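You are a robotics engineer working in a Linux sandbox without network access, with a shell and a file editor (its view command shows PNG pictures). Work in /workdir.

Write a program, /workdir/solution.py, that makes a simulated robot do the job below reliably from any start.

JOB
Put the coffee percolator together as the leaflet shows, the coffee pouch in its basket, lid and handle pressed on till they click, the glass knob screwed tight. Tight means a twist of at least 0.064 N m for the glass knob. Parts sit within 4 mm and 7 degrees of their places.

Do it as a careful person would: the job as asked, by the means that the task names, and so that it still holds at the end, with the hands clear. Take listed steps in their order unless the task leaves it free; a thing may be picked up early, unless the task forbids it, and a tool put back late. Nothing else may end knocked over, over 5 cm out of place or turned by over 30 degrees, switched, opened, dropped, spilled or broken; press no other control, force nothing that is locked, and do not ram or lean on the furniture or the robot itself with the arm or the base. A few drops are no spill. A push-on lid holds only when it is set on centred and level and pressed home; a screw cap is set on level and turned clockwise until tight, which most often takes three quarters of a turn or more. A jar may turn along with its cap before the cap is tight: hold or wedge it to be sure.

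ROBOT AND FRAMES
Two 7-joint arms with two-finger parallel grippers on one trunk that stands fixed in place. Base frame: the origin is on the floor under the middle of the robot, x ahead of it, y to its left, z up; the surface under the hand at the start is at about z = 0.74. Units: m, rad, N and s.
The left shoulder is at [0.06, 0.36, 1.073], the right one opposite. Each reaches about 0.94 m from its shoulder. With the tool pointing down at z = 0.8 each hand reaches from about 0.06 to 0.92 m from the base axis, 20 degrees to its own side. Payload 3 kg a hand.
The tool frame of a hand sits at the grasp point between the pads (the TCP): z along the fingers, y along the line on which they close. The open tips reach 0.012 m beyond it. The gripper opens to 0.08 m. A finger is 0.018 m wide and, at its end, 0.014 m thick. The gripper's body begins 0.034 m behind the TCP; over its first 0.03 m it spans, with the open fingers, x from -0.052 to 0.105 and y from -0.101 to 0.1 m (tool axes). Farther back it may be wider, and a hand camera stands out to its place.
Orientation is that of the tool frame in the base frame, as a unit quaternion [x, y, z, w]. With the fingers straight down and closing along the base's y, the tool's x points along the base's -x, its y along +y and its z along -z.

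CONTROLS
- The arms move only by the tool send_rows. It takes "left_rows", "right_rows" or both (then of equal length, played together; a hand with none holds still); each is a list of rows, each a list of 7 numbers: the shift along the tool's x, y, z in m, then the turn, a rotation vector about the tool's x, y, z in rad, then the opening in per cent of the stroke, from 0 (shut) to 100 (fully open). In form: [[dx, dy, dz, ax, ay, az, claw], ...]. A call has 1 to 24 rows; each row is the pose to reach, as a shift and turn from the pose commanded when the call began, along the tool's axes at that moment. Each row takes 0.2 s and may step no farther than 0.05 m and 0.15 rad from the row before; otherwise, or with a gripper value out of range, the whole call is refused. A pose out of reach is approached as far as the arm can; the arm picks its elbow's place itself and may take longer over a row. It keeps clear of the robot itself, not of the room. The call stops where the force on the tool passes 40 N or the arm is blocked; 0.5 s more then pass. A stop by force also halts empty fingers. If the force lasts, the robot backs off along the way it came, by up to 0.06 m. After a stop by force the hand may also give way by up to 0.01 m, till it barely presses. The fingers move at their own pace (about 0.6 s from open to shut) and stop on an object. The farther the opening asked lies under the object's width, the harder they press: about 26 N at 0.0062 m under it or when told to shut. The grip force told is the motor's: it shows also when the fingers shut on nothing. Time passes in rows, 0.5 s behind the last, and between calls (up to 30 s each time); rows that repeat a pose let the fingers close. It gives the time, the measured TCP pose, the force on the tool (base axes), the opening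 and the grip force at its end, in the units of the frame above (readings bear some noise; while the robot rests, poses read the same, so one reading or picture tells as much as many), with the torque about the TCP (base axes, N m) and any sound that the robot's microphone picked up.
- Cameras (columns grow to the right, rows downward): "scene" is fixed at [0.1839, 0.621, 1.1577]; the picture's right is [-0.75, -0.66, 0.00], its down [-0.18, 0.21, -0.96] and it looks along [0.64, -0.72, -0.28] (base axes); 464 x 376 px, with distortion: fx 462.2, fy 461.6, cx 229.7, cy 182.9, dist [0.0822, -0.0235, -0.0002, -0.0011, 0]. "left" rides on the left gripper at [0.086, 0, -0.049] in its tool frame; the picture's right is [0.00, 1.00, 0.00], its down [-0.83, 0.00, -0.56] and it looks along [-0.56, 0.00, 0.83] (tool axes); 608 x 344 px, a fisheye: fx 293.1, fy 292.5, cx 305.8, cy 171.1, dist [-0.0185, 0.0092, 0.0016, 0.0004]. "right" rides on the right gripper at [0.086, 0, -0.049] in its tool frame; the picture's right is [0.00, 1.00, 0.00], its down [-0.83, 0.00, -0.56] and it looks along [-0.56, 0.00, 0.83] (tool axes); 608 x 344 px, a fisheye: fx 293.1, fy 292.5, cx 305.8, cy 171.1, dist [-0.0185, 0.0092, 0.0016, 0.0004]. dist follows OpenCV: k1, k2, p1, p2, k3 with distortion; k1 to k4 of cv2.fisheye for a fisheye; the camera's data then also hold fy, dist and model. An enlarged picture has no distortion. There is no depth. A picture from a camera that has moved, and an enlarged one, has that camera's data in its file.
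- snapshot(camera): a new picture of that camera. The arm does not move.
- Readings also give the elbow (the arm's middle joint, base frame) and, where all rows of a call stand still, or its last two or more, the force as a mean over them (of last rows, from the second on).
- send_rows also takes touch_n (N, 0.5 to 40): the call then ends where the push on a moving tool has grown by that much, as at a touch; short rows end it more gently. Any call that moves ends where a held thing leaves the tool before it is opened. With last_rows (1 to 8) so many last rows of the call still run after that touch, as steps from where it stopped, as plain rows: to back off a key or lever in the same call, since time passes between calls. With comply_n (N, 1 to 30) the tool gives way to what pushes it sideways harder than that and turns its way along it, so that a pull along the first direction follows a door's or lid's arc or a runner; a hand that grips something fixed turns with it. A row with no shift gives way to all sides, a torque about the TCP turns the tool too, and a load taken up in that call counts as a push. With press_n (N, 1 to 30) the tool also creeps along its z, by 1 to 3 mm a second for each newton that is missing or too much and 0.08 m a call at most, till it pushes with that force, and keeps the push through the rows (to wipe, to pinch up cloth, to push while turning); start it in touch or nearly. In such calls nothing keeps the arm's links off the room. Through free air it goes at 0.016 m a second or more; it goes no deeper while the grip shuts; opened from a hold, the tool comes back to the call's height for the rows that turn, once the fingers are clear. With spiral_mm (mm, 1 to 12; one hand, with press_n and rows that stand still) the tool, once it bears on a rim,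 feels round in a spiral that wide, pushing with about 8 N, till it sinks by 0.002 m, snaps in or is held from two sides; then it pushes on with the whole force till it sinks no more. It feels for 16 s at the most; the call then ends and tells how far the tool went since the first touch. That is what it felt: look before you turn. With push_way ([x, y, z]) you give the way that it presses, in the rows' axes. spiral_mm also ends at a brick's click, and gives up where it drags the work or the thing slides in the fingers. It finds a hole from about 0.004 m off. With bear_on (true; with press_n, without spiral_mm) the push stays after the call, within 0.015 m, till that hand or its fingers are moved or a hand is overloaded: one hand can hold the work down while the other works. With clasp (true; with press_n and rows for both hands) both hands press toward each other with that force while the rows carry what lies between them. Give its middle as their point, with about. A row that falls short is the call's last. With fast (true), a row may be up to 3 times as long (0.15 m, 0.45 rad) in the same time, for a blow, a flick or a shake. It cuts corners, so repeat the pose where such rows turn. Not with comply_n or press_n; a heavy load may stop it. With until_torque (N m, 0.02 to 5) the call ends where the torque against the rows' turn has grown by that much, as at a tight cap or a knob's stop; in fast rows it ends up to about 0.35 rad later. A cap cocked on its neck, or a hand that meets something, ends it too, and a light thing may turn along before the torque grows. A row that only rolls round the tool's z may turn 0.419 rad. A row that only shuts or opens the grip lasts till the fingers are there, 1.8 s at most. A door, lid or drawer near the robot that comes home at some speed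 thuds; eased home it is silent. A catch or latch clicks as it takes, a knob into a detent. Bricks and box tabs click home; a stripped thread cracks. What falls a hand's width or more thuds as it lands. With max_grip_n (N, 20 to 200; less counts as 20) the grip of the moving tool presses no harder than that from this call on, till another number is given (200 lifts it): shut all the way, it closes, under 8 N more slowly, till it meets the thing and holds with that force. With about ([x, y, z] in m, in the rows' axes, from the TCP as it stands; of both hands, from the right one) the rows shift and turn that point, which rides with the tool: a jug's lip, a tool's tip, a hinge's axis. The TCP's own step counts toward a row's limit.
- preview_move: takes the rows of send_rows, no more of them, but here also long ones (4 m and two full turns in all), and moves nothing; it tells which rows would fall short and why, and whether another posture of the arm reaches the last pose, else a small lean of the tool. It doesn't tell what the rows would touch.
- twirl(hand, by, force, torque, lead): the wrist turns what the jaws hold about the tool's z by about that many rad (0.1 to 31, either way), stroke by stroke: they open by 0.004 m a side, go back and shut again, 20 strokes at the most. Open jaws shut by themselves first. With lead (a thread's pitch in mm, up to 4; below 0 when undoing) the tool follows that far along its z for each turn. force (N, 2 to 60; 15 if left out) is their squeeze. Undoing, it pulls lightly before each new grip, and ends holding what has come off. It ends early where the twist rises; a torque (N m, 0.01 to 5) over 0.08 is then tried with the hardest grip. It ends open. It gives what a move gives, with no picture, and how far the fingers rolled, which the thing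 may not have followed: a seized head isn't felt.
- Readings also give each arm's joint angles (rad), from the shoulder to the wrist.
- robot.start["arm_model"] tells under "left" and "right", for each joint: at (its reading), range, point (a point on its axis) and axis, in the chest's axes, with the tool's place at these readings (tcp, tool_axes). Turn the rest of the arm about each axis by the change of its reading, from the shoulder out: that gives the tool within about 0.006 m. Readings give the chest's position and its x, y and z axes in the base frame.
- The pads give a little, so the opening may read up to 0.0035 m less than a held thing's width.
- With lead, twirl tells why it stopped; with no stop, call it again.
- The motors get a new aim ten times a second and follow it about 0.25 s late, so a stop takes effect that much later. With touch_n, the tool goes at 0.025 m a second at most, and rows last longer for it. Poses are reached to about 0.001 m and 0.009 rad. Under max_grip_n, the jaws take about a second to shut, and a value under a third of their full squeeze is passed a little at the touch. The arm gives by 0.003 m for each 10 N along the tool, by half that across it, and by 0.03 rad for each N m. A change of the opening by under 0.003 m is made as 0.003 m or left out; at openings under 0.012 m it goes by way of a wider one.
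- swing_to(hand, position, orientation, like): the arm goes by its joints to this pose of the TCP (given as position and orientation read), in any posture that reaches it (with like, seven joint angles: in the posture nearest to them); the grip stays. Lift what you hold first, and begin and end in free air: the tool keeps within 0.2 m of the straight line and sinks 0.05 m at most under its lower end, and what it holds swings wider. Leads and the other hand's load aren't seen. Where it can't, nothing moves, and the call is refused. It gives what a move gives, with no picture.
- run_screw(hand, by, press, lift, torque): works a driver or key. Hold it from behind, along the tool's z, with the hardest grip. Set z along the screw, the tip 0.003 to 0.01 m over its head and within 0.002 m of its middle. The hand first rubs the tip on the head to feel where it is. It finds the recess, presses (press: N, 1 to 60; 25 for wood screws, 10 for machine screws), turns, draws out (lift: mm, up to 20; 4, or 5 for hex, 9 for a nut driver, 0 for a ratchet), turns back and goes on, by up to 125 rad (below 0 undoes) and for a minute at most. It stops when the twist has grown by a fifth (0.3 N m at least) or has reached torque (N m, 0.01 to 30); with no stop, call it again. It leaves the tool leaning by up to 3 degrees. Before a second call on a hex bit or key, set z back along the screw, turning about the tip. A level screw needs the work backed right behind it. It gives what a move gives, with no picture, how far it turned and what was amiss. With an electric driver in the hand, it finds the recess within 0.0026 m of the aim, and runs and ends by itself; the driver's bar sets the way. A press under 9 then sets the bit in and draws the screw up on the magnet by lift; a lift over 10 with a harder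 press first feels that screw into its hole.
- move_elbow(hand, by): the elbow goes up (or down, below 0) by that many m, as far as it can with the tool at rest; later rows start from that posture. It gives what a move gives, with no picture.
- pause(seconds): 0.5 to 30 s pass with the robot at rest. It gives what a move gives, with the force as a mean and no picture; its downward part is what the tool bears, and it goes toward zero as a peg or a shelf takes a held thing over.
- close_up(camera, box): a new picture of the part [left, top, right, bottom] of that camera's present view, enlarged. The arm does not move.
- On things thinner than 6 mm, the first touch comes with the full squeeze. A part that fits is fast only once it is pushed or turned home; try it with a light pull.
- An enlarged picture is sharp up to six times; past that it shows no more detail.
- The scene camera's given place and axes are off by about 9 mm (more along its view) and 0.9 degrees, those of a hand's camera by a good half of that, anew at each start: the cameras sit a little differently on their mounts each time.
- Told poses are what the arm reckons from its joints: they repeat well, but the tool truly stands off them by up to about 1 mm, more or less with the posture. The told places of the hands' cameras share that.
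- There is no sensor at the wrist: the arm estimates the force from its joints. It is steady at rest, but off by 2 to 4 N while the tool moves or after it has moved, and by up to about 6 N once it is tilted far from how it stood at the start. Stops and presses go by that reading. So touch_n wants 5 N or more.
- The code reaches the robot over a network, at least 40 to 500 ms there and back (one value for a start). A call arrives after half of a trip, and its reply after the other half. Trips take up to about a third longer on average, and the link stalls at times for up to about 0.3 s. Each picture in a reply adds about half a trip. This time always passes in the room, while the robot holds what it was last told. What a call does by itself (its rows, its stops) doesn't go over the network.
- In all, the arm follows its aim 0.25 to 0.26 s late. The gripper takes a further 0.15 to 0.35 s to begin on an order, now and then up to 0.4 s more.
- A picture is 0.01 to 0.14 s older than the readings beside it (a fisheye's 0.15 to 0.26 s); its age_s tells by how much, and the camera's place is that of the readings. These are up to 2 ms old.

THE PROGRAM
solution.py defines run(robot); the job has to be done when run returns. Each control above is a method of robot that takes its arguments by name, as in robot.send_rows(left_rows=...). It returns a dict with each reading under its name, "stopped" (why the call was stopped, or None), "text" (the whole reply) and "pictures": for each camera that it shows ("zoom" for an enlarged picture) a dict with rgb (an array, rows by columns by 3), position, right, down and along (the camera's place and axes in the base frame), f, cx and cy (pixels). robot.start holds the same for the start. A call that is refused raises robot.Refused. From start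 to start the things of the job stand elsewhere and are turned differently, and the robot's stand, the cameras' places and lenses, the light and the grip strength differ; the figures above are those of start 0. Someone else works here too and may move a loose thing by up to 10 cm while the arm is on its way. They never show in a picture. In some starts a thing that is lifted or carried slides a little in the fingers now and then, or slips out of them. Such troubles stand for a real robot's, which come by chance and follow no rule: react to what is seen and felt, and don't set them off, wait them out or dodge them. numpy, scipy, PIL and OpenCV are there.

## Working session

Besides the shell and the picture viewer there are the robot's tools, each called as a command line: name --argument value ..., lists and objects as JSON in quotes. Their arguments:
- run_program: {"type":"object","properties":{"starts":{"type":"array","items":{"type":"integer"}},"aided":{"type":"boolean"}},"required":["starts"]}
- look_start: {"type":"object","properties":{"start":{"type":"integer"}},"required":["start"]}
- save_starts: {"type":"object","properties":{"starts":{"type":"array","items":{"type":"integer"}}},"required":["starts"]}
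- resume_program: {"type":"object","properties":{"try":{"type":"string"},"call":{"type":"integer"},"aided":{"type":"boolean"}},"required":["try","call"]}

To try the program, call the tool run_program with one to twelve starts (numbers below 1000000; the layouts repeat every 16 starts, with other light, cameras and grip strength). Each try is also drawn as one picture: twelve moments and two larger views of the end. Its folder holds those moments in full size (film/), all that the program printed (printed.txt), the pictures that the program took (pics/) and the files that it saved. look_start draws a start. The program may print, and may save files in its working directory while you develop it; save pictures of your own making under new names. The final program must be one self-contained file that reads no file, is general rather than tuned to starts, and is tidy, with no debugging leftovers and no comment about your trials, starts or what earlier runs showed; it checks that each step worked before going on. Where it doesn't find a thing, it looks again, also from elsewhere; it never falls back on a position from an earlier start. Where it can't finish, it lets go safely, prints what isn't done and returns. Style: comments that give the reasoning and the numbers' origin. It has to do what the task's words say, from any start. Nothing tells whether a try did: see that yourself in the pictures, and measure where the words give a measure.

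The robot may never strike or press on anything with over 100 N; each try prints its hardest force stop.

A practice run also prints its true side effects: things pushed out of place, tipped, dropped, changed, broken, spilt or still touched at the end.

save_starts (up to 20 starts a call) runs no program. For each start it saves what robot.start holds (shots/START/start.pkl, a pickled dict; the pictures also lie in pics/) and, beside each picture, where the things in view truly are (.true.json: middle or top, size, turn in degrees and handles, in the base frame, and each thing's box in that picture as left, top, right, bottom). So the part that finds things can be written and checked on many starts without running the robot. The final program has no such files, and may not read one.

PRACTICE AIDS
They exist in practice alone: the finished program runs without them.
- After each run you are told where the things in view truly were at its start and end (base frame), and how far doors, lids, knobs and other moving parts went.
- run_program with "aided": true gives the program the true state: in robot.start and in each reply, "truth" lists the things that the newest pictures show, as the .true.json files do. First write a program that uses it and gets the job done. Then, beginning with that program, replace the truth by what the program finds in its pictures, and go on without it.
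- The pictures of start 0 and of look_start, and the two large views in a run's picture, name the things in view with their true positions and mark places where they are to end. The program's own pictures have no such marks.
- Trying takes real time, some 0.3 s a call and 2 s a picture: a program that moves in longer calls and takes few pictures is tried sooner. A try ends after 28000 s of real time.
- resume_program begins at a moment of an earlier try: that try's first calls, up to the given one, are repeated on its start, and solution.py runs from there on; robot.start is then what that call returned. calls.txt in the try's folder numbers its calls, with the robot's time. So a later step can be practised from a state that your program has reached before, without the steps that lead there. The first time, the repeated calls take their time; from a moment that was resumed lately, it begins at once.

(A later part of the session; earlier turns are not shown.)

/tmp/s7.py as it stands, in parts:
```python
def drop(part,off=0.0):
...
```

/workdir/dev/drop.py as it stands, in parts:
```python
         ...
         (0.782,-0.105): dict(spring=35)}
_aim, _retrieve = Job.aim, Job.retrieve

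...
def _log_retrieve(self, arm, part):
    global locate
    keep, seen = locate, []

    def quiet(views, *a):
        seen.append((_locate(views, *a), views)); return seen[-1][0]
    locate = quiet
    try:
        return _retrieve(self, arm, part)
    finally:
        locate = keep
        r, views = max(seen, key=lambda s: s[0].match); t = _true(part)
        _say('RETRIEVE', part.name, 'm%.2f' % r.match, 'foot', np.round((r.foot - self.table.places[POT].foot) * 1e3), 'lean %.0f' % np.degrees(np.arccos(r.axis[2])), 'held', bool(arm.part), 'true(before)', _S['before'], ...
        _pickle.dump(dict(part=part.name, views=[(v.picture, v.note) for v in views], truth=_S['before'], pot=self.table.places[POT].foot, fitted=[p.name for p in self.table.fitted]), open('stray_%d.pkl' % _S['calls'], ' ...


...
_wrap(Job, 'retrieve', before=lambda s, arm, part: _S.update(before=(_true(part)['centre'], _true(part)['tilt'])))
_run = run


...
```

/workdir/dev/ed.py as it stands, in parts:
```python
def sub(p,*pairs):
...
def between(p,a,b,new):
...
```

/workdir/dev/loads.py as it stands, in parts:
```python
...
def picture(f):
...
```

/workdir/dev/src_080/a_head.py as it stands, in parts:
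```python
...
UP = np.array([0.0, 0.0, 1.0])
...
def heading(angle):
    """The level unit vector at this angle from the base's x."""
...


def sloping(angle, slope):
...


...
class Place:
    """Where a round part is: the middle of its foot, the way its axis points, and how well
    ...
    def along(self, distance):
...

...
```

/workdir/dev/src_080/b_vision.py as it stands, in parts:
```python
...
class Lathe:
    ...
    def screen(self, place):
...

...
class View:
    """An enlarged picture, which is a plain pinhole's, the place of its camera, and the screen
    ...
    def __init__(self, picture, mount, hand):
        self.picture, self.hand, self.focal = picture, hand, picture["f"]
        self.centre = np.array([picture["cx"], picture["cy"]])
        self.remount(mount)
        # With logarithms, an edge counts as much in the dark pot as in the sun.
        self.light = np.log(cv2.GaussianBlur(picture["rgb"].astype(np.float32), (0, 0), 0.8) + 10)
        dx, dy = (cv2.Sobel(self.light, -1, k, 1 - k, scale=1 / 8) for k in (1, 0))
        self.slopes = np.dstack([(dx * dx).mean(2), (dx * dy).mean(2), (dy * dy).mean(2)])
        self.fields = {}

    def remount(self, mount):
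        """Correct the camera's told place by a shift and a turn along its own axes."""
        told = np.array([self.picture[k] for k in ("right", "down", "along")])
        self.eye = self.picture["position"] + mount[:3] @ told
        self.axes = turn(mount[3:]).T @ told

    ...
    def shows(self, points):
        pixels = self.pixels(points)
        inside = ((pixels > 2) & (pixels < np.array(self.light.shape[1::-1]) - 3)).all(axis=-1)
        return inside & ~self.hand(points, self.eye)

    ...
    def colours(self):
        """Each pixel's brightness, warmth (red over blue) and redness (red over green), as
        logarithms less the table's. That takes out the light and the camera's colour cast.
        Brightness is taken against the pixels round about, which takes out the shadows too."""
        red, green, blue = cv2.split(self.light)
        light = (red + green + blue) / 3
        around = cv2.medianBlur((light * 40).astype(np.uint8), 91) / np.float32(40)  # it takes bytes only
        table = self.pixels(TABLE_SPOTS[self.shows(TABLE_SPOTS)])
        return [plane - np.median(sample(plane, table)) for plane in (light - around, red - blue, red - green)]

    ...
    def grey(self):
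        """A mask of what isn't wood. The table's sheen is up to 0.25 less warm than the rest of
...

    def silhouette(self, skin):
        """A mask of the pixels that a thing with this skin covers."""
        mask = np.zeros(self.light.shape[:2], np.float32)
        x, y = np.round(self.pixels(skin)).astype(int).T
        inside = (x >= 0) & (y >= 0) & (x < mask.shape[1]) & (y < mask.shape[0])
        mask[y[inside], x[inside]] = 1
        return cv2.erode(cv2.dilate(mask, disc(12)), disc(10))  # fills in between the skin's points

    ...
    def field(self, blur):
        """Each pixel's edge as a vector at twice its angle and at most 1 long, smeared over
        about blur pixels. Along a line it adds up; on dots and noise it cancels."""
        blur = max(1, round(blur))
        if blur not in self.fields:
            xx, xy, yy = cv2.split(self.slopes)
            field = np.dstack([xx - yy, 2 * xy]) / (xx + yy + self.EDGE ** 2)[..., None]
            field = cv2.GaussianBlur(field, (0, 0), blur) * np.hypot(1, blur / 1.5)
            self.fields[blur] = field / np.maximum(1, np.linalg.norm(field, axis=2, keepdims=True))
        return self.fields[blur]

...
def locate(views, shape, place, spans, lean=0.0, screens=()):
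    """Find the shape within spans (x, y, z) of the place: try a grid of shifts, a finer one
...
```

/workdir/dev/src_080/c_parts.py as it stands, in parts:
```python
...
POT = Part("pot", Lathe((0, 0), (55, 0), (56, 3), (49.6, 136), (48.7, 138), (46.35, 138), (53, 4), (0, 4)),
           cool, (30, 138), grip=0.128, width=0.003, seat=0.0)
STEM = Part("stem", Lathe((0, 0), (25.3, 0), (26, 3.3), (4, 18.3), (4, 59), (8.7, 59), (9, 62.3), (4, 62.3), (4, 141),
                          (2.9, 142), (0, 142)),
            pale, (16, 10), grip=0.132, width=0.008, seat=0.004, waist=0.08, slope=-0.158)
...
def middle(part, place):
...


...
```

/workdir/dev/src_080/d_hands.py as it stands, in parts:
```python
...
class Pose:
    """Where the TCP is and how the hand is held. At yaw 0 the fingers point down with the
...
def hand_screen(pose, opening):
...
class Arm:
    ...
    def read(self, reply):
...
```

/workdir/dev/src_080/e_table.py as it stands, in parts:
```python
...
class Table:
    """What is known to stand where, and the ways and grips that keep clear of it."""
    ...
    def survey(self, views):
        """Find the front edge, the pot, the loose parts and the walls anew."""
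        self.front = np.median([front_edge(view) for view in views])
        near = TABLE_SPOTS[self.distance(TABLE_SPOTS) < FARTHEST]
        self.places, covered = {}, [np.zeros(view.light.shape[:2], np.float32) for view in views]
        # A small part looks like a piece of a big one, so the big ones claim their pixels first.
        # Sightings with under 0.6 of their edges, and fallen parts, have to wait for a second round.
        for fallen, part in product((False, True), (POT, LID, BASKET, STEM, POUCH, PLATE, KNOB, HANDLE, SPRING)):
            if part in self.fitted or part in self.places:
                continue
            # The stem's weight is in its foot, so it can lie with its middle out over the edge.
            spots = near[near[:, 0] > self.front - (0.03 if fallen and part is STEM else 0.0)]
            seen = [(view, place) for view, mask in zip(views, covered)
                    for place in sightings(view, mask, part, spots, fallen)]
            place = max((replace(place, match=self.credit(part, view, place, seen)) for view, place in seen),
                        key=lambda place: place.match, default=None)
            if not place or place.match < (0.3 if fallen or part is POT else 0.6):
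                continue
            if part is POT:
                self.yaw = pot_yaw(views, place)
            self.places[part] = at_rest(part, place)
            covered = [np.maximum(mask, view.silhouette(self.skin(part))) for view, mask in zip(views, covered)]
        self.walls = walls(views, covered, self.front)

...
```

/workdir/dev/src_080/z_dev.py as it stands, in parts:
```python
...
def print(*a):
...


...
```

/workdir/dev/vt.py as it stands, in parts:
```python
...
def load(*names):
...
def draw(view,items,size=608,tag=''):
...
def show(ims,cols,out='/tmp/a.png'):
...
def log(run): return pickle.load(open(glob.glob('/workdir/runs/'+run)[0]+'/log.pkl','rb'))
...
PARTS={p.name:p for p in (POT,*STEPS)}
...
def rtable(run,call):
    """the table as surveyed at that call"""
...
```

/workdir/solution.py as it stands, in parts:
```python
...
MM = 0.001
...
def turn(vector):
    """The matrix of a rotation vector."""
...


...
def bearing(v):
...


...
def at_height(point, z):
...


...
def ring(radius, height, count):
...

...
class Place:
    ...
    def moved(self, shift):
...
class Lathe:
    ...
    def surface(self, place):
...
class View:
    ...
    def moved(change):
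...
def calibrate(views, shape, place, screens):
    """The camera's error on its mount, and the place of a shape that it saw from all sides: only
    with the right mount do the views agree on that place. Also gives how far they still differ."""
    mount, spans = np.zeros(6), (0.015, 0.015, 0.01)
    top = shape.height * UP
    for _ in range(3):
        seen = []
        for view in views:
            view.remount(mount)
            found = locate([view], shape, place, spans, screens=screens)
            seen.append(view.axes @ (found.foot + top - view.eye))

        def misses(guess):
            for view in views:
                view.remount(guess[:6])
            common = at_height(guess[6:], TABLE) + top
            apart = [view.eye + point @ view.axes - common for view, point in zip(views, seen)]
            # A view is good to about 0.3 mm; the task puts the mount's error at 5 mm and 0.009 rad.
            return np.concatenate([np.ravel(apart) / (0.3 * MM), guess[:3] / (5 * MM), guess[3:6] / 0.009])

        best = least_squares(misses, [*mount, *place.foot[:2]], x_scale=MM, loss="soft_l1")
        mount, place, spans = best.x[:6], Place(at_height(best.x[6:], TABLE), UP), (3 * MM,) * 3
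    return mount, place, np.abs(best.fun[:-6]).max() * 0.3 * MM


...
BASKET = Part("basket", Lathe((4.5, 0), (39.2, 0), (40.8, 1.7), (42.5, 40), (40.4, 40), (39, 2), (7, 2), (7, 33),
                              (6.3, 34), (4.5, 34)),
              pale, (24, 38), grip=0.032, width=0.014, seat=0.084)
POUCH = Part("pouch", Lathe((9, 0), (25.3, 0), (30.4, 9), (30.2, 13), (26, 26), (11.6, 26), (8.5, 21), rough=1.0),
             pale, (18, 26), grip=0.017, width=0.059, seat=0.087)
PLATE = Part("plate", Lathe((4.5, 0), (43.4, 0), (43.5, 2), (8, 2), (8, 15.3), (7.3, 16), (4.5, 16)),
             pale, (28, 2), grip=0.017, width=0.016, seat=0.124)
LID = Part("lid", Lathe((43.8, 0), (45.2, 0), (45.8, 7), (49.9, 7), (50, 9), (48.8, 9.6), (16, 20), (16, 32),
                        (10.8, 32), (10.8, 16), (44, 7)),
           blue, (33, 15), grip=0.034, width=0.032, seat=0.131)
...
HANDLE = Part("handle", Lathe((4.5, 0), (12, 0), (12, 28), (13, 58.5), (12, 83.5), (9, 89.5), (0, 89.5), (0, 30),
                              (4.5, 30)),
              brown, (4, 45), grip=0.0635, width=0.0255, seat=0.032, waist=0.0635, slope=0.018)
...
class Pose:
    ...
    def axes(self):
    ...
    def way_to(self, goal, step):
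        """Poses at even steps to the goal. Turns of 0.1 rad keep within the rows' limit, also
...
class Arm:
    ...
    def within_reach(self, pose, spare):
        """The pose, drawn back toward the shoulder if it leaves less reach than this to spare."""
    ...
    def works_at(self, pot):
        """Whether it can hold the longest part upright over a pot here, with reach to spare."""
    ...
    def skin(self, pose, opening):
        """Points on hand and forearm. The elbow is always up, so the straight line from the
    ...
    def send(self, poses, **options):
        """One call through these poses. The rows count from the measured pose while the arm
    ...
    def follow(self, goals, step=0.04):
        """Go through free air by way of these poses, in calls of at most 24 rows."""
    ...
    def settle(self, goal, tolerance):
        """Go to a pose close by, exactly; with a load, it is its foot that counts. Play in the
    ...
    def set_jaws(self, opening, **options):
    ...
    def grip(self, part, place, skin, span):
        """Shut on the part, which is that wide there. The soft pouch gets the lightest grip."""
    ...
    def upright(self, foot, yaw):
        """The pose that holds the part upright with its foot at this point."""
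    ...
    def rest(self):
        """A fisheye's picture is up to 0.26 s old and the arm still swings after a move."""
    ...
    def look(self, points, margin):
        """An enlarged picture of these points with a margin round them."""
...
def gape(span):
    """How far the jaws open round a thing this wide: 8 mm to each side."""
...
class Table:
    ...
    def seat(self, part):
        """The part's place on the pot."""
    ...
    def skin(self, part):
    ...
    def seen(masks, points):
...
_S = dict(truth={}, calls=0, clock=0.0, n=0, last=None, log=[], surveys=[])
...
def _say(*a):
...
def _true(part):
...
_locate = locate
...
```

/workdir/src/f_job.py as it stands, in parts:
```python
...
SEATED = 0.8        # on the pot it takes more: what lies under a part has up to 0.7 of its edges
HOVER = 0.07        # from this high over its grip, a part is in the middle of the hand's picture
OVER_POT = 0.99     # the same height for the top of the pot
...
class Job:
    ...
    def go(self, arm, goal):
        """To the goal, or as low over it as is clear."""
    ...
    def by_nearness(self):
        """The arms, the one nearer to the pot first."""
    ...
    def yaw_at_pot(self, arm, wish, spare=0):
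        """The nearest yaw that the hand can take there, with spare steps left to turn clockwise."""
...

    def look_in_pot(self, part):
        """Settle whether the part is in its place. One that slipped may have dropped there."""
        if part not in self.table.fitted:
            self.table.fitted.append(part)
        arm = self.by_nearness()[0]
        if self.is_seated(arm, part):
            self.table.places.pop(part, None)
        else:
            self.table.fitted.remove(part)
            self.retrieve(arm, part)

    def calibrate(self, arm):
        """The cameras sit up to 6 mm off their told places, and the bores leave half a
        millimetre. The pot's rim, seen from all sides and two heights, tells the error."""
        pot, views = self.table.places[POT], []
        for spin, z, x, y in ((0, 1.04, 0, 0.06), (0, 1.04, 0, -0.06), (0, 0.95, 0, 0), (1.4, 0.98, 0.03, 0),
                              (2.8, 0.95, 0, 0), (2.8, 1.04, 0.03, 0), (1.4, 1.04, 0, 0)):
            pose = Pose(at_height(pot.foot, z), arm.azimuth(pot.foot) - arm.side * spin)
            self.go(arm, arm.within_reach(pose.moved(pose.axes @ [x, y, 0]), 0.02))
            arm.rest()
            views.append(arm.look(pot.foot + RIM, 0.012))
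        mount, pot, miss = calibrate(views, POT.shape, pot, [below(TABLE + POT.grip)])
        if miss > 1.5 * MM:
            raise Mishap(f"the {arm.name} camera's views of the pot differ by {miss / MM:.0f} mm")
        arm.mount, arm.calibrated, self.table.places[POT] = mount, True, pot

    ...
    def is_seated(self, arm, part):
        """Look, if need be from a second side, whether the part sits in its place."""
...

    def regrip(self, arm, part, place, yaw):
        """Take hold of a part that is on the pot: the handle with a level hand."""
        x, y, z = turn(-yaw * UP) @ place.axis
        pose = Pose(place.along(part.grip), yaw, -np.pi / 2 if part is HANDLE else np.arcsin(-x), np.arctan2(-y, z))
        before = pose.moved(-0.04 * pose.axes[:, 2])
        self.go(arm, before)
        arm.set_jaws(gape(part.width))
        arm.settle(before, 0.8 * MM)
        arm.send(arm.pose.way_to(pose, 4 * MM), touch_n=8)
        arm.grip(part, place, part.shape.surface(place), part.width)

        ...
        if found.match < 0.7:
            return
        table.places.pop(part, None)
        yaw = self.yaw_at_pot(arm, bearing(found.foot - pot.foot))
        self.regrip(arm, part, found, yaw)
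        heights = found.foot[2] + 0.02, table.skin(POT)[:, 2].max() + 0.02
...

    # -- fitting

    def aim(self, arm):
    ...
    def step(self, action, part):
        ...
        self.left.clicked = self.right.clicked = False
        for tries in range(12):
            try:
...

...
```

```bash
cd /workdir && for s in 348 350 351 352 353 355; do d=runs/081_start$s; echo == $d $(ls $d | grep -v see_ | tr '\n' ' '); tail -2 $d/dev.txt | cut -c1-130; stat -c '%y' $d/dev.txt; ls -t --full-time $d/see_* | head -1; tail -2 $d/calls.txt 2>/dev/null; done; for s in 349 354 359; do stat -c '%y' runs/081_start$s/dev.txt; done; nproc; uptime
```

```text
== runs/081_start348 dev.txt drop_stem_35.jpg pics printed.txt solution.py
[169 385s]   swing left [-0.047, -0.457, -0.124, 2.56, -0.068, 1.035, -0.119] 
[175 395s]   pot yaw -154 -155.0
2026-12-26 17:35:00.326737222 +0000
-rw-r--r-- 1 agent agent  95711 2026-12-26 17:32:10.482807474 +0000 runs/081_start348/see_116_004_find_pot_pot.jpg
== runs/081_start350 calls.txt dev.txt drop_stem_15.jpg film film.png pics printed.txt solution.py
[188 420s]   swing left [-0.044, -0.456, -0.127, 2.56, -0.065, 1.037, -0.127] 
[194 431s]   pot yaw -66 -66.0
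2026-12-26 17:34:21.006735564 +0000
-rw-r--r-- 1 agent agent 95150 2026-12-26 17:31:44.230728951 +0000 runs/081_start350/see_135_006_find_pot_pot.jpg
193 431.1 s pause
194 431.3 s close_up
== runs/081_start351 dev.txt drop_stem_8.jpg pics printed.txt solution.py
[194 413s]   swing left [0.127, -0.469, -0.29, 2.557, -0.147, 1.044, -0.063] 
[200 424s]   pot yaw 80 80.0
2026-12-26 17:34:35.682736183 +0000
-rw-r--r-- 1 agent agent 87368 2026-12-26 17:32:50.437430181 +0000 runs/081_start351/see_158_018_find_pot_pot.jpg
== runs/081_start352 dev.txt drop_stem_20.jpg pics printed.txt solution.py
[207 451s]   swing left [-0.051, -0.452, -0.115, 2.557, -0.066, 1.04, -0.117] 
[213 462s]   pot yaw 46 46.0
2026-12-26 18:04:14.898811227 +0000
-rw-r--r-- 1 agent agent 76524 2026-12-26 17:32:32.380017286 +0000 runs/081_start352/see_154_012_find_pot_pot.jpg
== runs/081_start353 dev.txt drop_stem_30.jpg pics printed.txt solution.py
[214 521s]   swing left [0.068, -0.466, -0.23, 2.56, -0.124, 1.045, -0.075] 
[220 534s]   pot yaw -46 -46.0
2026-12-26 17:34:57.022737083 +0000
-rw-r--r-- 1 agent agent 76548 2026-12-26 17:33:08.281987035 +0000 runs/081_start353/see_178_008_find_pot_pot.jpg
== runs/081_start355 dev.txt pics printed.txt solution.py
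[234 506s]   swing left [-0.478, -0.475, 0.286, 2.557, 0.145, 1.052, -0.29] 
[240 518s]   pot yaw 52 52.0
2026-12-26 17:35:30.434738492 +0000
-rw-r--r-- 1 agent agent 105448 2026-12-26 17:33:41.136240674 +0000 runs/081_start355/see_202_010_find_pot_pot.jpg
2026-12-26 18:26:41.942817172 +0000
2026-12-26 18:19:00.957692290 +0000
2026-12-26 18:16:40.910842693 +0000
2
 18:28:07 up 17:00,  0 users,  load average: 0.05, 1.52, 8.47
```

```bash
cd /workdir && cat dev/vt.py | head -50; cat > /tmp/mem.py <<'E'
exec(open('/workdir/dev/vt.py').read())
import resource
def rss(): return resource.getrusage(resource.RUSAGE_SELF).ru_maxrss//1024
print('base',rss())
S=pickle.load(open('/workdir/runs/081_start349/surveys.pkl','rb'))
for want in (4,8,12):
    s=next(s for s in S if len(s['views'])==want)
    t0=time.time(); tb=rtable('081_start349',s['call']); print(want,rss(),'%.1fs'%(time.time()-t0),{p.name:round(q.match,3) for p,q in tb.places.items()})
E
python3 /tmp/mem.py
```

```text
import sys,pickle,glob,time,re
import numpy as np,cv2
np.set_printoptions(precision=4,suppress=True,linewidth=170)
def load(*names):
    src=''.join(open('/workdir/src/'+n).read() for n in names); exec(compile(src,'src','exec'),globals())
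import os
load(*sorted(f for f in os.listdir('/workdir/src') if re.match(r'[a-y]_.*\.py$',f)))
def draw(view,items,size=608,tag=''):
    k=size/view.picture['rgb'].shape[1]
    im=cv2.resize(view.picture['rgb'],None,fx=k,fy=k,interpolation=cv2.INTER_CUBIC if k>1 else cv2.INTER_AREA)
    for shape,place,*scr in items:
        P,W=visible_edges(view,shape,place,7*view.pixel_size(place.foot)/k,scr[0] if scr else ())
        if not len(P): continue
        f,n,s=view.nearest_edges(P,W,1.8)
        for u,ss in zip(view.pixels(P),s):
            cv2.circle(im,tuple(np.round(((u+.5)*k-.5)*16).astype(int).tolist()),10,(0,255,0) if ss>.25 else (255,0,0),-1,cv2.LINE_AA,4)
    cv2.putText(im,tag,(4,16),0,0.5,(255,255,0)); return im
def show(ims,cols,out='/tmp/a.png'):
    h=max(i.shape[0] for i in ims); w=max(i.shape[1] for i in ims)
    M=np.zeros((h*((len(ims)+cols-1)//cols),w*cols,3),np.uint8)
    for k,i in enumerate(ims): M[k//cols*h:k//cols*h+i.shape[0],k%cols*w:k%cols*w+i.shape[1]]=i
    cv2.imwrite(out,M[...,::-1])
def truth(e,k):
    return [t for t in e['r']['truth'] if t['name'].endswith(k) and 'burner' not in t['name']][0]
def log(run): return pickle.load(open(glob.glob('/workdir/runs/'+run)[0]+'/log.pkl','rb'))
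class FakeRobot:
    start=pickle.load(open('/workdir/shots/0/start.pkl','rb'))
def mkview(e,mount=np.zeros(6)):
    a=Arm(FakeRobot,e['cam']); a.read(e['r']); return View(e['pic'],mount,hand_screen(a.pose,a.width))
def layout(s):
    import json
    T={}
    for f in glob.glob(f'/workdir/shots/{s%16}/pics/*.true.json'):
        for t in json.load(open(f))['things']: T[t['name']]=t
    return T
def tplace(part,T):
    t=[t for n,t in T.items() if n.endswith(part.name) and 'burner' not in n][0]; c=np.array(t['centre']); a=np.radians(t['yaw'])
    if part is HANDLE: return Place(c+heading(a)*.0455,-heading(a))
    if part is POT: return Place(at_height(c+.002*heading(a),TABLE),UP,a)
    return Place(at_height(c,TABLE),UP)
import json
def entries(pat):
    for d in sorted(glob.glob('/workdir/runs/'+pat)):
        if not os.path.exists(d+'/log.pkl'): continue
        for e in pickle.load(open(d+'/log.pkl','rb')): e['dir']=d; yield e
def eview(e):
    k=sum(1 for l in open(e['dir']+'/calls.txt') if 'close_up' in l and int(l.split()[0])<=e['call'])
    f=sorted(glob.glob(e['dir']+'/pics/*_zoom.png'),key=lambda f:int(f.split('/')[-1].split('_')[0]))[k-1][:-4]; j=json.load(open(f+'.json'))
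    pic={k:np.array(j[k]) for k in('position','right','down','along','f','cx','cy')}; pic['rgb']=cv2.imread(f+'.png')[...,::-1].copy()
    p,a,w,m,_,_=e['arms'][e['arm']]; return View(pic,m,hand_screen(Pose(p,*a),w))
base 96
4 251 4.1s {'pot': np.float64(0.948), 'lid': np.float64(1.424), 'basket': np.float64(0.763), 'stem': np.float64(1.12), 'pouch': np.float64(0.951), 'plate': np.float64(1.303), 'knob': np.float64(1.027), 'handle': np.float64(0.949), 'spring': np.float64(0.873)}
8 493 14.0s {'pot': np.float64(1.019), 'lid': np.float64(1.429), 'basket': np.float64(1.118), 'pouch': np.float64(1.151), 'plate': np.float64(1.374), 'knob': np.float64(1.217), 'handle': np.float64(1.284), 'spring': np.float64(1.001), 'stem': np.float64(0.461)}
12 715 21.2s {'pot': np.float64(1.042), 'lid': np.float64(1.473), 'basket': np.float64(1.157), 'pouch': np.float64(1.173), 'plate': np.float64(1.374), 'knob': np.float64(1.225), 'handle': np.float64(1.284), 'spring': np.float64(1.001), 'stem': np.float64(0.461)}
```

```bash
cd /workdir && sed -n 50,80p dev/vt.py; cat > /tmp/mem2.py <<'E'
exec(open('/workdir/dev/vt.py').read())
import resource,tracemalloc
def rss(): return resource.getrusage(resource.RUSAGE_SELF).ru_maxrss//1024
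S=pickle.load(open('/workdir/runs/081_start349/surveys.pkl','rb'))
s=next(s for s in S if len(s['views'])==12)
sv=Table.survey
def survey(self,views):
    print('before',rss(),tracemalloc.get_traced_memory()[0]>>20)
    sv(self,views); v=views[0]
    print('after',rss(),[x>>20 for x in tracemalloc.get_traced_memory()],v.light.dtype,v.slopes.dtype,{k:f.dtype for k,f in v.fields.items()},[c.dtype for c in v.colours],v.grey.dtype,[len(v.fields) for v in views])
Table.survey=survey
tracemalloc.start()
rtable('081_start349',s['call'])
E
python3 /tmp/mem2.py; python3 -c "import numpy; print(numpy.__version__)"
```

```text
    p,a,w,m,_,_=e['arms'][e['arm']]; return View(pic,m,hand_screen(Pose(p,*a),w))
def epose(e):
    p,a,*_=e['arms'][e['arm']]; return Pose(p,*a)
PARTS={p.name:p for p in (POT,*STEPS)}
def wides(d):
    """all survey views of a run folder: (call, View)"""
    d=glob.glob('/workdir/runs/'+d)[0]; txt=open(d+('/dev.txt' if os.path.exists(d+'/dev.txt') else '/printed.txt')).read(); M={}
    for m in re.finditer(r'\[(\d+) \d+s\] calibrated (\w+) \[([^\]]*)\]',txt): M[m.group(2)]=(int(m.group(1)),np.array(m.group(3).split(),float)/1e3)
    calls=[int(l.split()[0]) for l in open(d+'/calls.txt') if 'close_up' in l]
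    F=sorted(glob.glob(d+'/pics/*_zoom.png'),key=lambda f:int(f.split('/')[-1].split('_')[0])); out=[]
    for c,f in zip(calls,F):
        j=json.load(open(f[:-4]+'.json'))
        if j['position'][2]<1.10 or abs(j['right'][1])<.99 or j['f']>600: continue
        pic={k:np.array(j[k]) for k in('position','right','down','along','f','cx','cy')}; pic['rgb']=cv2.imread(f)[...,::-1].copy()
        R=np.array([pic[k] for k in('right','down','along')]).T@CAMERA_AXES; y,r,p=Rotation.from_matrix(R).as_euler('ZXY')
        pose=Pose(pic['position']-R@CAMERA,y,wrap(np.pi-p),r); h='left' if pic['position'][1]>-.06 else 'right'
        out.append((c,View(pic,M[h][1] if h in M and c>M[h][0] else np.zeros(6),hand_screen(pose,.03))))
    return out
def dsurvey(tb): return ' | '.join('%s %.2f (%.3f,%.3f)%s'%(p.name,q.match,*middle(p,q)[:2],' lies %.0f %.0f'%(np.degrees(bearing(q.axis)),np.degrees(np.arcsin(q.axis[2]))) if q.lies() else '') for p,q in tb.places.items())
def rview(d,note):
    call,pos,ang,w,m=note
    C=[int(l.split()[0]) for l in open(d+'/calls.txt') if 'close_up' in l]
    F=sorted(glob.glob(d+'/pics/*_zoom.png'),key=lambda f:int(f.split('/')[-1].split('_')[0])); miss=len(C)-len(F)
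    f=F[C.index(call+(C[miss] if miss else 0))-miss][:-4]; j=json.load(open(f+'.json'))
    pic={k:np.array(j[k]) for k in('position','right','down','along','f','cx','cy')}; pic['rgb']=cv2.imread(f+'.png')[...,::-1].copy()
    return View(pic,m,hand_screen(Pose(pos,*ang),w))
def rtable(run,call):
    """the table as surveyed at that call"""
    d=glob.glob('/workdir/runs/'+run)[0]; S=[s for s in pickle.load(open(d+'/surveys.pkl','rb')) if s['call']<=call][-1]
    arms=[Arm(FakeRobot,h) for h in('left','right')]
    for a in arms: a.calibrated=True
before 230 115
after 509 [318, 384] float32 float32 {2: dtype('float64'), 1: dtype('float64')} [dtype('float32'), dtype('float32'), dtype('float32')] float32 [2, 2, 2, 2, 2, 2, 2, 2, 2, 2, 2, 2]
2.3.5
```

```bash
cd /workdir && grep -n "\.light" src/*.py; python3 - <<'E'
import sys; sys.path.insert(0,'dev')
from ed import sub
sub('b_vision.py',
'''        self.remount(mount)
        # With logarithms, an edge counts as much in the dark pot as in the sun.
        self.light = np.log(cv2.GaussianBlur(picture["rgb"].astype(np.float32), (0, 0), 0.8) + 10)
        dx, dy = (cv2.Sobel(self.light, -1, k, 1 - k, scale=1 / 8) for k in (1, 0))
''','''        self.size = picture["rgb"].shape[:2]
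        self.remount(mount)
        dx, dy = (cv2.Sobel(self.light(), -1, k, 1 - k, scale=1 / 8) for k in (1, 0))
''',
'''    def remount(self, mount):
''','''    def light(self):
        """With logarithms, an edge counts as much in the dark pot as in the sun."""
        return np.log(cv2.GaussianBlur(self.picture["rgb"].astype(np.float32), (0, 0), 0.8) + 10)

    def remount(self, mount):
''',
'np.array(self.light.shape[1::-1])','np.array(self.size[::-1])',
'cv2.split(self.light)','cv2.split(self.light())',
'np.zeros(self.light.shape[:2], np.float32)','np.zeros(self.size, np.float32)',
'* np.hypot(1, blur / 1.5)','* np.float32(np.hypot(1, blur / 1.5))')
sub('e_table.py','view.light.shape[:2]','view.size')
E
python3 /tmp/mem2.py
cat > dev/stray.py <<'E'
exec(open('/workdir/dev/vt.py').read())
ims=[]
for f in sorted(glob.glob('/workdir/runs/'+sys.argv[1]+'/stray_*.pkl')):
    e=pickle.load(open(f,'rb')); part=PARTS[e['part']]; pot=Place(e['pot'],UP); out=[]
    screens=[o.shape.screen(Place(pot.along(o.seat),UP)) for o in (POT,*[PARTS[n] for n in e['fitted']])]
    for pic,(c,pos,ang,w,m) in e['views']:
        v=View(pic,m,hand_screen(Pose(pos,*ang),w)); t0=time.time()
        height = 0.008 if part is STEM else POT.shape.height
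        guesses = [Place(pot.along(height) + out_ * heading(side), sloping(side, np.pi / 2 - lean))
                   for side in np.radians(np.arange(0, 360, 45)) for out_ in (0.012, 0.033) for lean in (-0.2, 0, 0.2)]
        r=max((locate([v], part.shape, g, (0.012, 0.012, 0.01), 0.08, screens) for g in guesses),key=lambda p:p.match)
        out.append('m%.2f lean %2.0f err %s %.0fs'%(r.match,np.degrees(np.arccos(r.axis[2])),np.round((middle(part,r)-e['truth'][0])*1e3,1),time.time()-t0))
        if len(out)==1: ims.append(draw(v,[(part.shape,r,screens)],256,'%s %.2f'%(part.name,r.match)))
    print(f.split('/')[-2][-3:],part.name,'tilt',e['truth'][1],' | '.join(out),flush=True)
show(ims,5)
E
python3 dev/stray.py '081*'
```

```text
src/b_vision.py:108:        self.light = np.log(cv2.GaussianBlur(picture["rgb"].astype(np.float32), (0, 0), 0.8) + 10)
src/b_vision.py:109:        dx, dy = (cv2.Sobel(self.light, -1, k, 1 - k, scale=1 / 8) for k in (1, 0))
src/b_vision.py:128:        inside = ((pixels > 2) & (pixels < np.array(self.light.shape[1::-1]) - 3)).all(axis=-1)
src/b_vision.py:136:        red, green, blue = cv2.split(self.light)
src/b_vision.py:150:        mask = np.zeros(self.light.shape[:2], np.float32)
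src/e_table.py:147:        self.places, covered = {}, [np.zeros(view.light.shape[:2], np.float32) for view in views]
before 181 64
349 stem tilt 7 m0.86 lean  7 err [ 1.4 -0.8  1.9] 5s | m0.92 lean  7 err [ 0.6 -0.3  0.6] 5s
349 stem tilt 7 m0.87 lean  7 err [ 1.4 -1.2  1.8] 5s | m0.67 lean 11 err [ 1.8  5.1 -0.6] 6s
349 stem tilt 7 m0.87 lean  7 err [ 1.3 -1.2  1.8] 5s | m0.59 lean 11 err [ 2.   4.9 -0.7] 6s
349 basket tilt 10 m0.87 lean 10 err [ 0.8 -0.6  0.8] 15s | m0.87 lean 10 err [ 0.4 -0.2  0.9] 15s
349 plate tilt 10 m0.86 lean 10 err [ 0.3 -0.5  1.2] 10s | m0.85 lean 10 err [-0.2  0.   0.9] 10s
354 basket tilt 0 m0.84 lean  0 err [-0.3 -1.9  0.8] 15s | m0.75 lean 12 err [-2.2 -1.1  0.4] 15s
354 basket tilt 0 m0.83 lean  0 err [-0.7 -1.9  0.8] 14s | m0.67 lean 11 err [-2.2 -1.6  0.4] 14s
354 basket tilt 0 m0.84 lean  0 err [-0.6 -1.9  0.7] 15s | m0.75 lean 12 err [-2.4 -1.3  0.6] 15s
356 plate tilt 10 m0.93 lean 10 err [ 1.6 -0.3  1. ] 11s | m0.83 lean 10 err [1.5 0.6 1.2] 9s
356 plate tilt 10 m0.94 lean 10 err [ 1.6 -0.3  1.3] 8s | m0.85 lean 10 err [1.4 0.6 0.7] 8s
356 plate tilt 10 m0.94 lean 10 err [ 1.7 -0.4  1.2] 8s | m0.83 lean 10 err [1.5 0.7 1.1] 8s
357 lid tilt 180 m0.53 lean  4 err [-93.8 308.9 125.1] 10s | m0.52 lean  1 err [-93.8 307.6 126.3] 12s
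357 lid tilt 180 m0.52 lean  4 err [-93.6 308.8 125. ] 15s | m0.51 lean  0 err [-93.6 307.6 125.7] 15s
358 lid tilt 14 m0.70 lean 13 err [ 1.1 -0.1  0.1] 16s | m0.80 lean 14 err [1.  0.2 0.3] 17s
358 lid tilt 14 m0.70 lean 13 err [ 1.1 -0.1  0.4] 16s | m0.79 lean 14 err [0.9 0.1 0.3] 11s
358 lid tilt 14 m0.70 lean 13 err [ 1.1 -0.1  0.4] 11s | m0.79 lean 14 err [1.1 0.1 0.4] 12s
359 spring tilt 90 m0.59 lean 15 err [ 25.4 -23.6 117.8] 4s | m0.61 lean 11 err [ 51.8  -7.  145.9] 4s
359 spring tilt 90 m0.53 lean 11 err [ 46.9 -34.7 133.1] 4s | m0.64 lean  2 err [ 40.8  16.7 135.1] 4s
359 spring tilt 90 m0.57 lean 15 err [ 25.  -26.3 118.9] 4s | m0.60 lean 11 err [ 52.   -7.  145.8] 4sTraceback (most recent call last):
  File "/tmp/mem2.py", line 13, in <module>
    rtable('081_start349',s['call'])
    ~~~~~~^^^^^^^^^^^^^^^^^^^^^^^^^^
  File "<string>", line 81, in rtable
  File "/tmp/mem2.py", line 10, in survey
    print('after',rss(),[x>>20 for x in tracemalloc.get_traced_memory()],v.light.dtype,v.slopes.dtype,{k:f.dtype for k,f in v.fields.items()},[c.dtype for c in v.colours],v.grey.dtype,[len(v.fields) for v in views])
                                                                         ^^^^^^^^^^^^^
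AttributeError: 'function' object has no attribute 'dtype'
```

View /tmp/a.png

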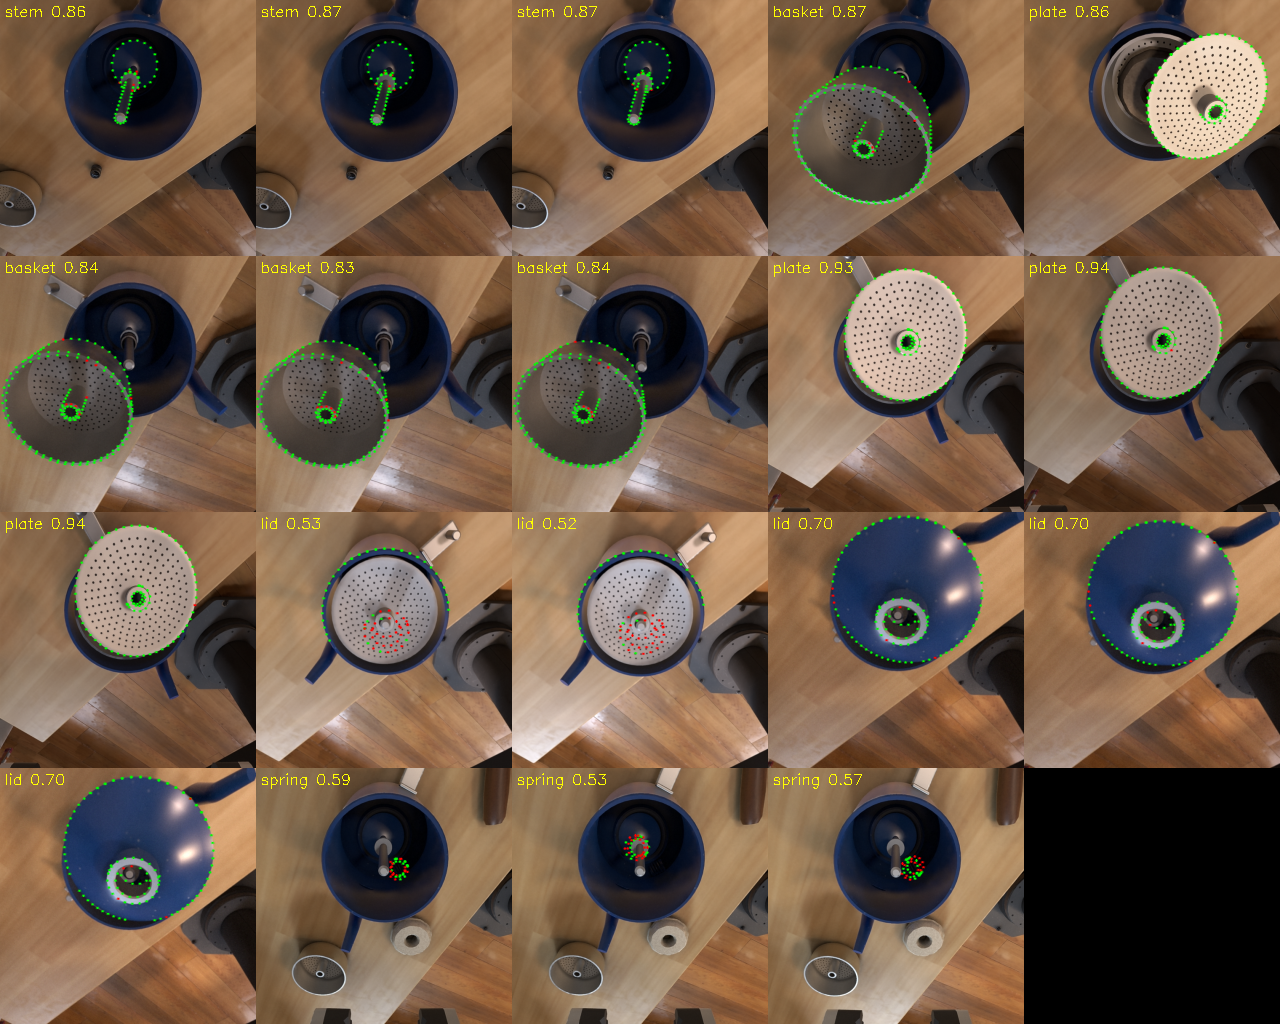

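```bash
cd /workdir && sed -i 's/v.light.dtype,//' /tmp/mem2.py && python3 /tmp/mem2.py; grep -n -A12 "RETRIEVE" runs/081_start358/dev.txt | tail -16 | cut -c1-200; grep -B6 "RETRIEVE.*held True" runs/081_start349/dev.txt | cut -c1-170
```

```text
before 181 64
after 376 [200, 265] float32 {2: dtype('float32'), 1: dtype('float32')} [dtype('float32'), dtype('float32'), dtype('float32')] float32 [2, 2, 2, 2, 2, 2, 2, 2, 2, 2, 2, 2]
180-[465 1175s]   swing right [-0.077, -0.456, -0.094, 2.56, -0.052, 1.035, -0.136] 
181-[474 1198s]   swing left [0.084, -0.464, -0.246, 2.557, -0.129, 1.047, -0.073] 
--
192:[505 1330s] RETRIEVE lid m0.71 foot [  1.  -5. 137.] lean 14 held True true(before) ([0.673, 0.026, 0.892], 14) err [ 1.1 -0.   0.4]
193-[505 1330s] === FIT lid
194-[509 1340s]   see measure_load lid m0.72 at [0.6505 0.05   0.9086] moved [-1.8  2.6 -4.3] lean 7.3 err [0.2 0.3 0.6] tilt 2 TRUE-vs-grip(tool) [ 1.7 -0.3  4.5]
195-[509 1340s]   see measure_load lid m0.72 at [0.6505 0.05   0.9086] moved [ 1.9 -0.8 -3.9] lean 1.2 err [0.2 0.3 0.6] tilt 2 TRUE-vs-grip(tool) [ 1.7 -0.3  4.5]
196-[510 1340s]   see find_pot pot m0.73 at [0.6725 0.0327 0.7403] moved [-1.7  5.7  0.3] lean 0.0 err [0.3 0.7 0.3] tilt 0
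197-[518 1352s]   settled in 7 [ 0.23 -0.01 -0.02] [-6.4  0.3 -3.6]
198-[519 1356s]   send l {'touch_n': 8} [0.6718 0.0329 0.9108] F [-1.0, -0.6, 9.8] w 0.0297 
199-[519 1356s] lowered: left 1.2 (entry 7.0 end -2.0) xy off [ 0.42 -0.1 ] hold [ 1.9 -0.4 38.3] [-0.023 -0.    -1.   ]
200-[520 1360s]   send l {'touch_n': 26} [0.6716 0.0329 0.9097] F [-0.2, 0.0, 5.5] w 0.0297 heard: snap stopped in row 16 (left hand): the force on the tool changed
201-[524 1366s]   see find_pot lid m0.82 at [0.6725 0.033  0.8712] moved [-0.   0.2  0.2] lean 0.0 err [ 0.5 -0.   0.2] tilt 0
202-[525 1366s]   see is_seated lid m0.84 at [0.6724 0.0329 0.8711] moved [-0.  -0.1 -0.1] lean 0.3 err [ 0.5 -0.2  0.1] tilt 0
203-[525 1366s] seated lid True {'centre': [0.672, 0.033, 0.887], 'tilt': 0, 'foot_top_z': [0.871, 0.903]}
204-[530 1383s]   swing left [-0.71, -0.52, 0.501, 2.553, 0.271, 1.065, -0.401] 
[363 1244s]   see find_pot pot m0.85 at [0.7011 0.0318 0.7403] moved [0.4 0.  0.3] lean 0.0 err [0.2 0.1 0.3] tilt 0
[364 1244s]   see is_seated stem m0.37 at [0.7026 0.0307 0.7578] moved [ 1.5 -1.1 13.5] lean 2.5 err [ 3.3 -2.3 10.7] tilt 7
[364 1244s] seated stem False {'centre': [0.7, 0.036, 0.818], 'tilt': 7, 'foot_top_z': [0.744, 0.891]}
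[374 1277s]   settled in 1 [ 0.57  0.11 -0.26] [-0.2 -0.9 -2.3]
[375 1280s]   send l {'touch_n': 8} [0.7007 0.0422 0.8778] F [-1.2, 0.4, 2.3] w 0.0244 
[376 1282s]   send l {'max_grip_n': 200} [0.7006 0.0423 0.8779] F [-1.2, 0.5, 2.3] w 0.0073 
[377 1287s] RETRIEVE stem m0.79 foot [-1. -5.  6.] lean 7 held True true(before) ([0.7, 0.036, 0.818], 7) err [ 0.7 -0.6 -1.1]
--
[515 1649s]   see find_pot pot m0.55 at [0.7008 0.0316 0.7402] moved [-0.   0.2  0.2] lean 0.0 err [-0.1 -0.   0.2] tilt 0
[516 1649s]   see is_seated basket m0.14 at [0.7071 0.0301 0.8249] moved [ 6.3 -1.5  0.7] lean 0.2 err [  4.2 -28.9 -57.1] tilt 10
[516 1649s] seated basket False {'centre': [0.703, 0.059, 0.902], 'tilt': 10, 'foot_top_z': [0.872, 0.932]}
[528 1708s]   settled in 2 [-0.38 -0.03 -0.01] [ 2.7  3.8 -2.2]
[529 1711s]   send l {'touch_n': 8} [0.704  0.0608 0.9142] F [-0.4, 1.9, 2.3] w 0.0302 
[530 1712s]   send l {'max_grip_n': 200} [0.7039 0.0609 0.9143] F [-0.3, 2.5, 2.0] w 0.0132 
[531 1715s] RETRIEVE basket m0.80 foot [  2.  24. 143.] lean 10 held True true(before) ([0.703, 0.059, 0.902], 10) err [ 0.5 -0.4  0.6]
--
[708 2163s]   see find_pot pot m0.55 at [0.7009 0.0319 0.7399] moved [ 0.2 -0.1 -0.1] lean 0.0 err [ 0.   0.2 -0.1] tilt 0
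[709 2163s]   see is_seated plate m0.52 at [0.6997 0.0325 0.8597] moved [-1.2  0.6 -4.2] lean 0.7 err [ 23.6  27.6 -20.3] tilt 10
[709 2163s] seated plate False {'centre': [0.676, 0.005, 0.888], 'tilt': 10, 'foot_top_z': [0.872, 0.904]}
[719 2202s]   settled in 1 [-0.48  0.2   0.1 ] [-3.7 -0.9 -1.4]
[720 2205s]   send l {'touch_n': 8} [0.6758 0.003  0.8976] F [-2.5, -0.9, 2.1] w 0.0332 
[721 2207s]   send l {'max_grip_n': 200} [0.6759 0.0031 0.8977] F [-2.5, -0.8, 2.1] w 0.0151 
[722 2210s] RETRIEVE plate m0.72 foot [-24. -26. 140.] lean 10 held True true(before) ([0.676, 0.005, 0.888], 10) err [ 0.  -0.4  0.3]
```

```bash
cd /workdir && python3 - <<'E'
import sys; sys.path.insert(0,'dev')
from ed import sub, between
between('f_job.py','    def regrip(self','    # -- fitting','''    def regrip(self, arm, part, place, yaw, higher=0.0):
        """Take hold of a part that is on the pot: along its axis, or the handle with a level hand."""
        x, y, z = turn(-yaw * UP) @ place.axis
        tilt = -np.pi / 2 if part is HANDLE else np.arcsin(-x)
        pose = Pose(place.along(part.grip + higher), yaw, tilt, np.arctan2(-y, z))
        before = pose.moved(-0.04 * pose.axes[:, 2])
        self.go(arm, before)
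        arm.set_jaws(gape(part.width))
        arm.settle(before, 0.8 * MM)
        arm.send(arm.pose.way_to(pose, 4 * MM), touch_n=8)
        arm.grip(part, place, part.shape.surface(place), part.width)

    def retrieve(self, arm, part):
        """Take the part if it has dropped onto the pot beside its place. The stem then stands on
        the edge of its well, and a wide part lies across the pot's rim and the stem's tip. Either
        leans by up to 0.25 rad, toward the pot's axis or away from it."""
        table, pot, tries = self.table, self.table.places[POT], []
        screens = [other.shape.screen(table.seat(other)) for other in (POT, *table.fitted)]
        level = pot.along(0.008 if part is STEM else POT.shape.height)
        guesses = [Place(level + out * heading(side), sloping(side, np.pi / 2 - lean))
                   for side, out, lean in product(np.radians(np.arange(0, 360, 45)), (0.012, 0.036), (-0.2, 0, 0.2))]
        for swing in (0.0, 2.0):
            yaw = self.yaw_at_pot(arm, arm.pose.yaw + swing)
            self.go(arm, arm.within_reach(Pose(at_height(pot.foot, OVER_POT + 0.02) + 0.03 * heading(yaw), yaw), 0.01))
            arm.rest()
            view = arm.look(pot.foot + ring(0.08, POT.shape.height, 12), 0.005)
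            tries += [locate([view], part.shape, guess, (0.015, 0.015, 0.01), 0.08, screens) for guess in guesses]
        found = max(tries, key=lambda place: place.match)
        if found.match < ASTRAY:
            return
        table.places.pop(part, None)
        yaw = self.yaw_at_pot(arm, bearing(found.foot - pot.foot))
        # The stem may lean on the rim, so it goes by the 10 mm that stand out over that.
        self.regrip(arm, part, found, yaw, 0.012 if part is STEM else 0.0)
        # Off what it rests on, then up the pot's axis: the mouth is narrower than the bottom.
        heights = found.foot[2] + 0.02, table.skin(POT)[:, 2].max() + 0.025
        arm.follow([arm.pose.moved(0.01 * UP), *(arm.upright(at_height(pot.foot, z), yaw) for z in heights)], 0.01)

''')
between('f_job.py','    def look_in_pot(self','    def calibrate(self','''    def look_in_pot(self, part):
        """Settle whether the part is in its place. One that slipped may have dropped there or,
        if it is too long or wide to get lost, be stuck beside it."""
        arm = self.by_nearness()[0]
        if part not in self.table.fitted:
            self.table.fitted.append(part)
        if self.is_seated(arm, part):
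            self.table.places.pop(part, None)
        else:
            self.table.fitted.remove(part)
            if part in (STEM, BASKET, POUCH, PLATE, LID) and arm.works_at(self.table.places[POT]):
                self.retrieve(arm, part)

''')
sub('f_job.py','''HOVER = 0.07 ''','''ASTRAY = 0.75       # a little less will do for one that lies askew there, partly in the shade
HOVER = 0.07 ''')
s=open('dev/drop.py').read()
i=s.index('_PLAN = '); j=s.index('_aim, _retrieve')
s=s[:i]+'''_PLAN = {(0.688,-0.04):  dict(stem=35, pouch=35),
         (0.765,-0.029): dict(stem=15, basket=8, plate=8),
         (0.658,-0.363): dict(pouch=25, lid=22),
         (0.68,-0.021):  dict(stem=20, pouch=15),
         (0.771,-0.012): dict(stem=30, pouch=8),
         (0.695,-0.063): dict(basket=35, pouch=30)}
'''+s[j:]
s=s.replace("seen.append((_locate(views, *a), views)); return","seen.append((_locate(views, *a), views)); return")
s=s.replace("r, views = max(seen, key=lambda s: s[0].match); t = _true(part)","r = max(seen, key=lambda s: s[0].match)[0]; views = [seen[0][1][0], seen[-1][1][0]]")
open('dev/drop.py','w').write(s)
s=open('dev/stray.py').read()
s=s.replace("(0.012, 0.033)","(0.012, 0.036)").replace("(0.012, 0.012, 0.01)","(0.015, 0.015, 0.01)").replace("for f in sorted(glob.glob('/workdir/runs/'+sys.argv[1]+'/stray_*.pkl')):","for f in sorted(glob.glob('/workdir/runs/'+sys.argv[1]+'/stray_*.pkl'))[::int(sys.argv[2])]:")
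open('dev/stray.py','w').write(s)
E
python3 dev/stray.py '081*' 2; ./build.sh dev && sed -i 's/for tries in range(12):/for tries in range(3):/' solution.py && cat dev/drop.py >> solution.py && python3 -m py_compile solution.py && echo ok
```

```text
349 stem tilt 7 m0.86 lean  7 err [ 1.4 -0.7  1.7] 4s | m0.92 lean  7 err [ 0.6 -0.3  0.5] 4s
349 stem tilt 7 m0.87 lean  7 err [ 1.3 -1.2  1.9] 4s | m0.93 lean  7 err [ 0.6 -0.4  0.5] 4s
349 plate tilt 10 m0.86 lean 10 err [ 0.4 -0.5  1.2] 8s | m0.84 lean 10 err [-0.2  0.   0.9] 8s
354 basket tilt 0 m0.83 lean  0 err [-0.7 -1.9  0.8] 15s | m0.88 lean  1 err [-0.6 -1.2  0.8] 16s
356 plate tilt 10 m0.94 lean 10 err [ 1.6 -0.3  1. ] 11s | m0.83 lean 10 err [1.5 0.6 1.2] 11s
356 plate tilt 10 m0.94 lean 10 err [ 1.7 -0.4  1.2] 11s | m0.82 lean 10 err [1.4 0.7 1. ] 11s
357 lid tilt 180 m0.51 lean  5 err [-93.7 308.8 124.6] 14s | m0.53 lean  1 err [-93.9 307.6 126.1] 15s
358 lid tilt 14 m0.70 lean 13 err [ 1.1 -0.1  0.4] 16s | m0.79 lean 14 err [0.9 0.1 0.3] 16s
359 spring tilt 90 m0.53 lean 12 err [ 46.6 -34.3 129.6] 6s | m0.60 lean 11 err [ 51.8  -7.  145.5] 5s
359 spring tilt 90 m0.57 lean 11 err [ 25.  -23.5 111.4] 5s | m0.59 lean 11 err [ 51.8  -7.2 144.5] 4s
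2087 solution.py
ok
```

```bash
cd /workdir && sed -i 's/^ASTRAY = 0.75       #/ASTRAY = 0.7        #/' src/f_job.py && python3 - <<'E'
s=open('/workdir/dev/drop.py').read()
s=s.replace("_run = run\n","""_fit = Job.fit


def _probe_fit(self, part):
    if part in (STEM, BASKET, POUCH, PLATE, LID) and part.name not in _S.setdefault('probed', set()):
        _S['probed'].add(part.name); _say('ABSENT next'); self.retrieve(self.by_nearness()[0], part)
    return _fit(self, part)


Job.fit = _probe_fit
_run = run
""")
open('/workdir/dev/drop.py','w').write(s)
E
./build.sh dev && sed -i 's/for tries in range(12):/for tries in range(3):/' solution.py && cat dev/drop.py >> solution.py && python3 -m py_compile solution.py && echo ok
```

```text
2087 solution.py
ok
```

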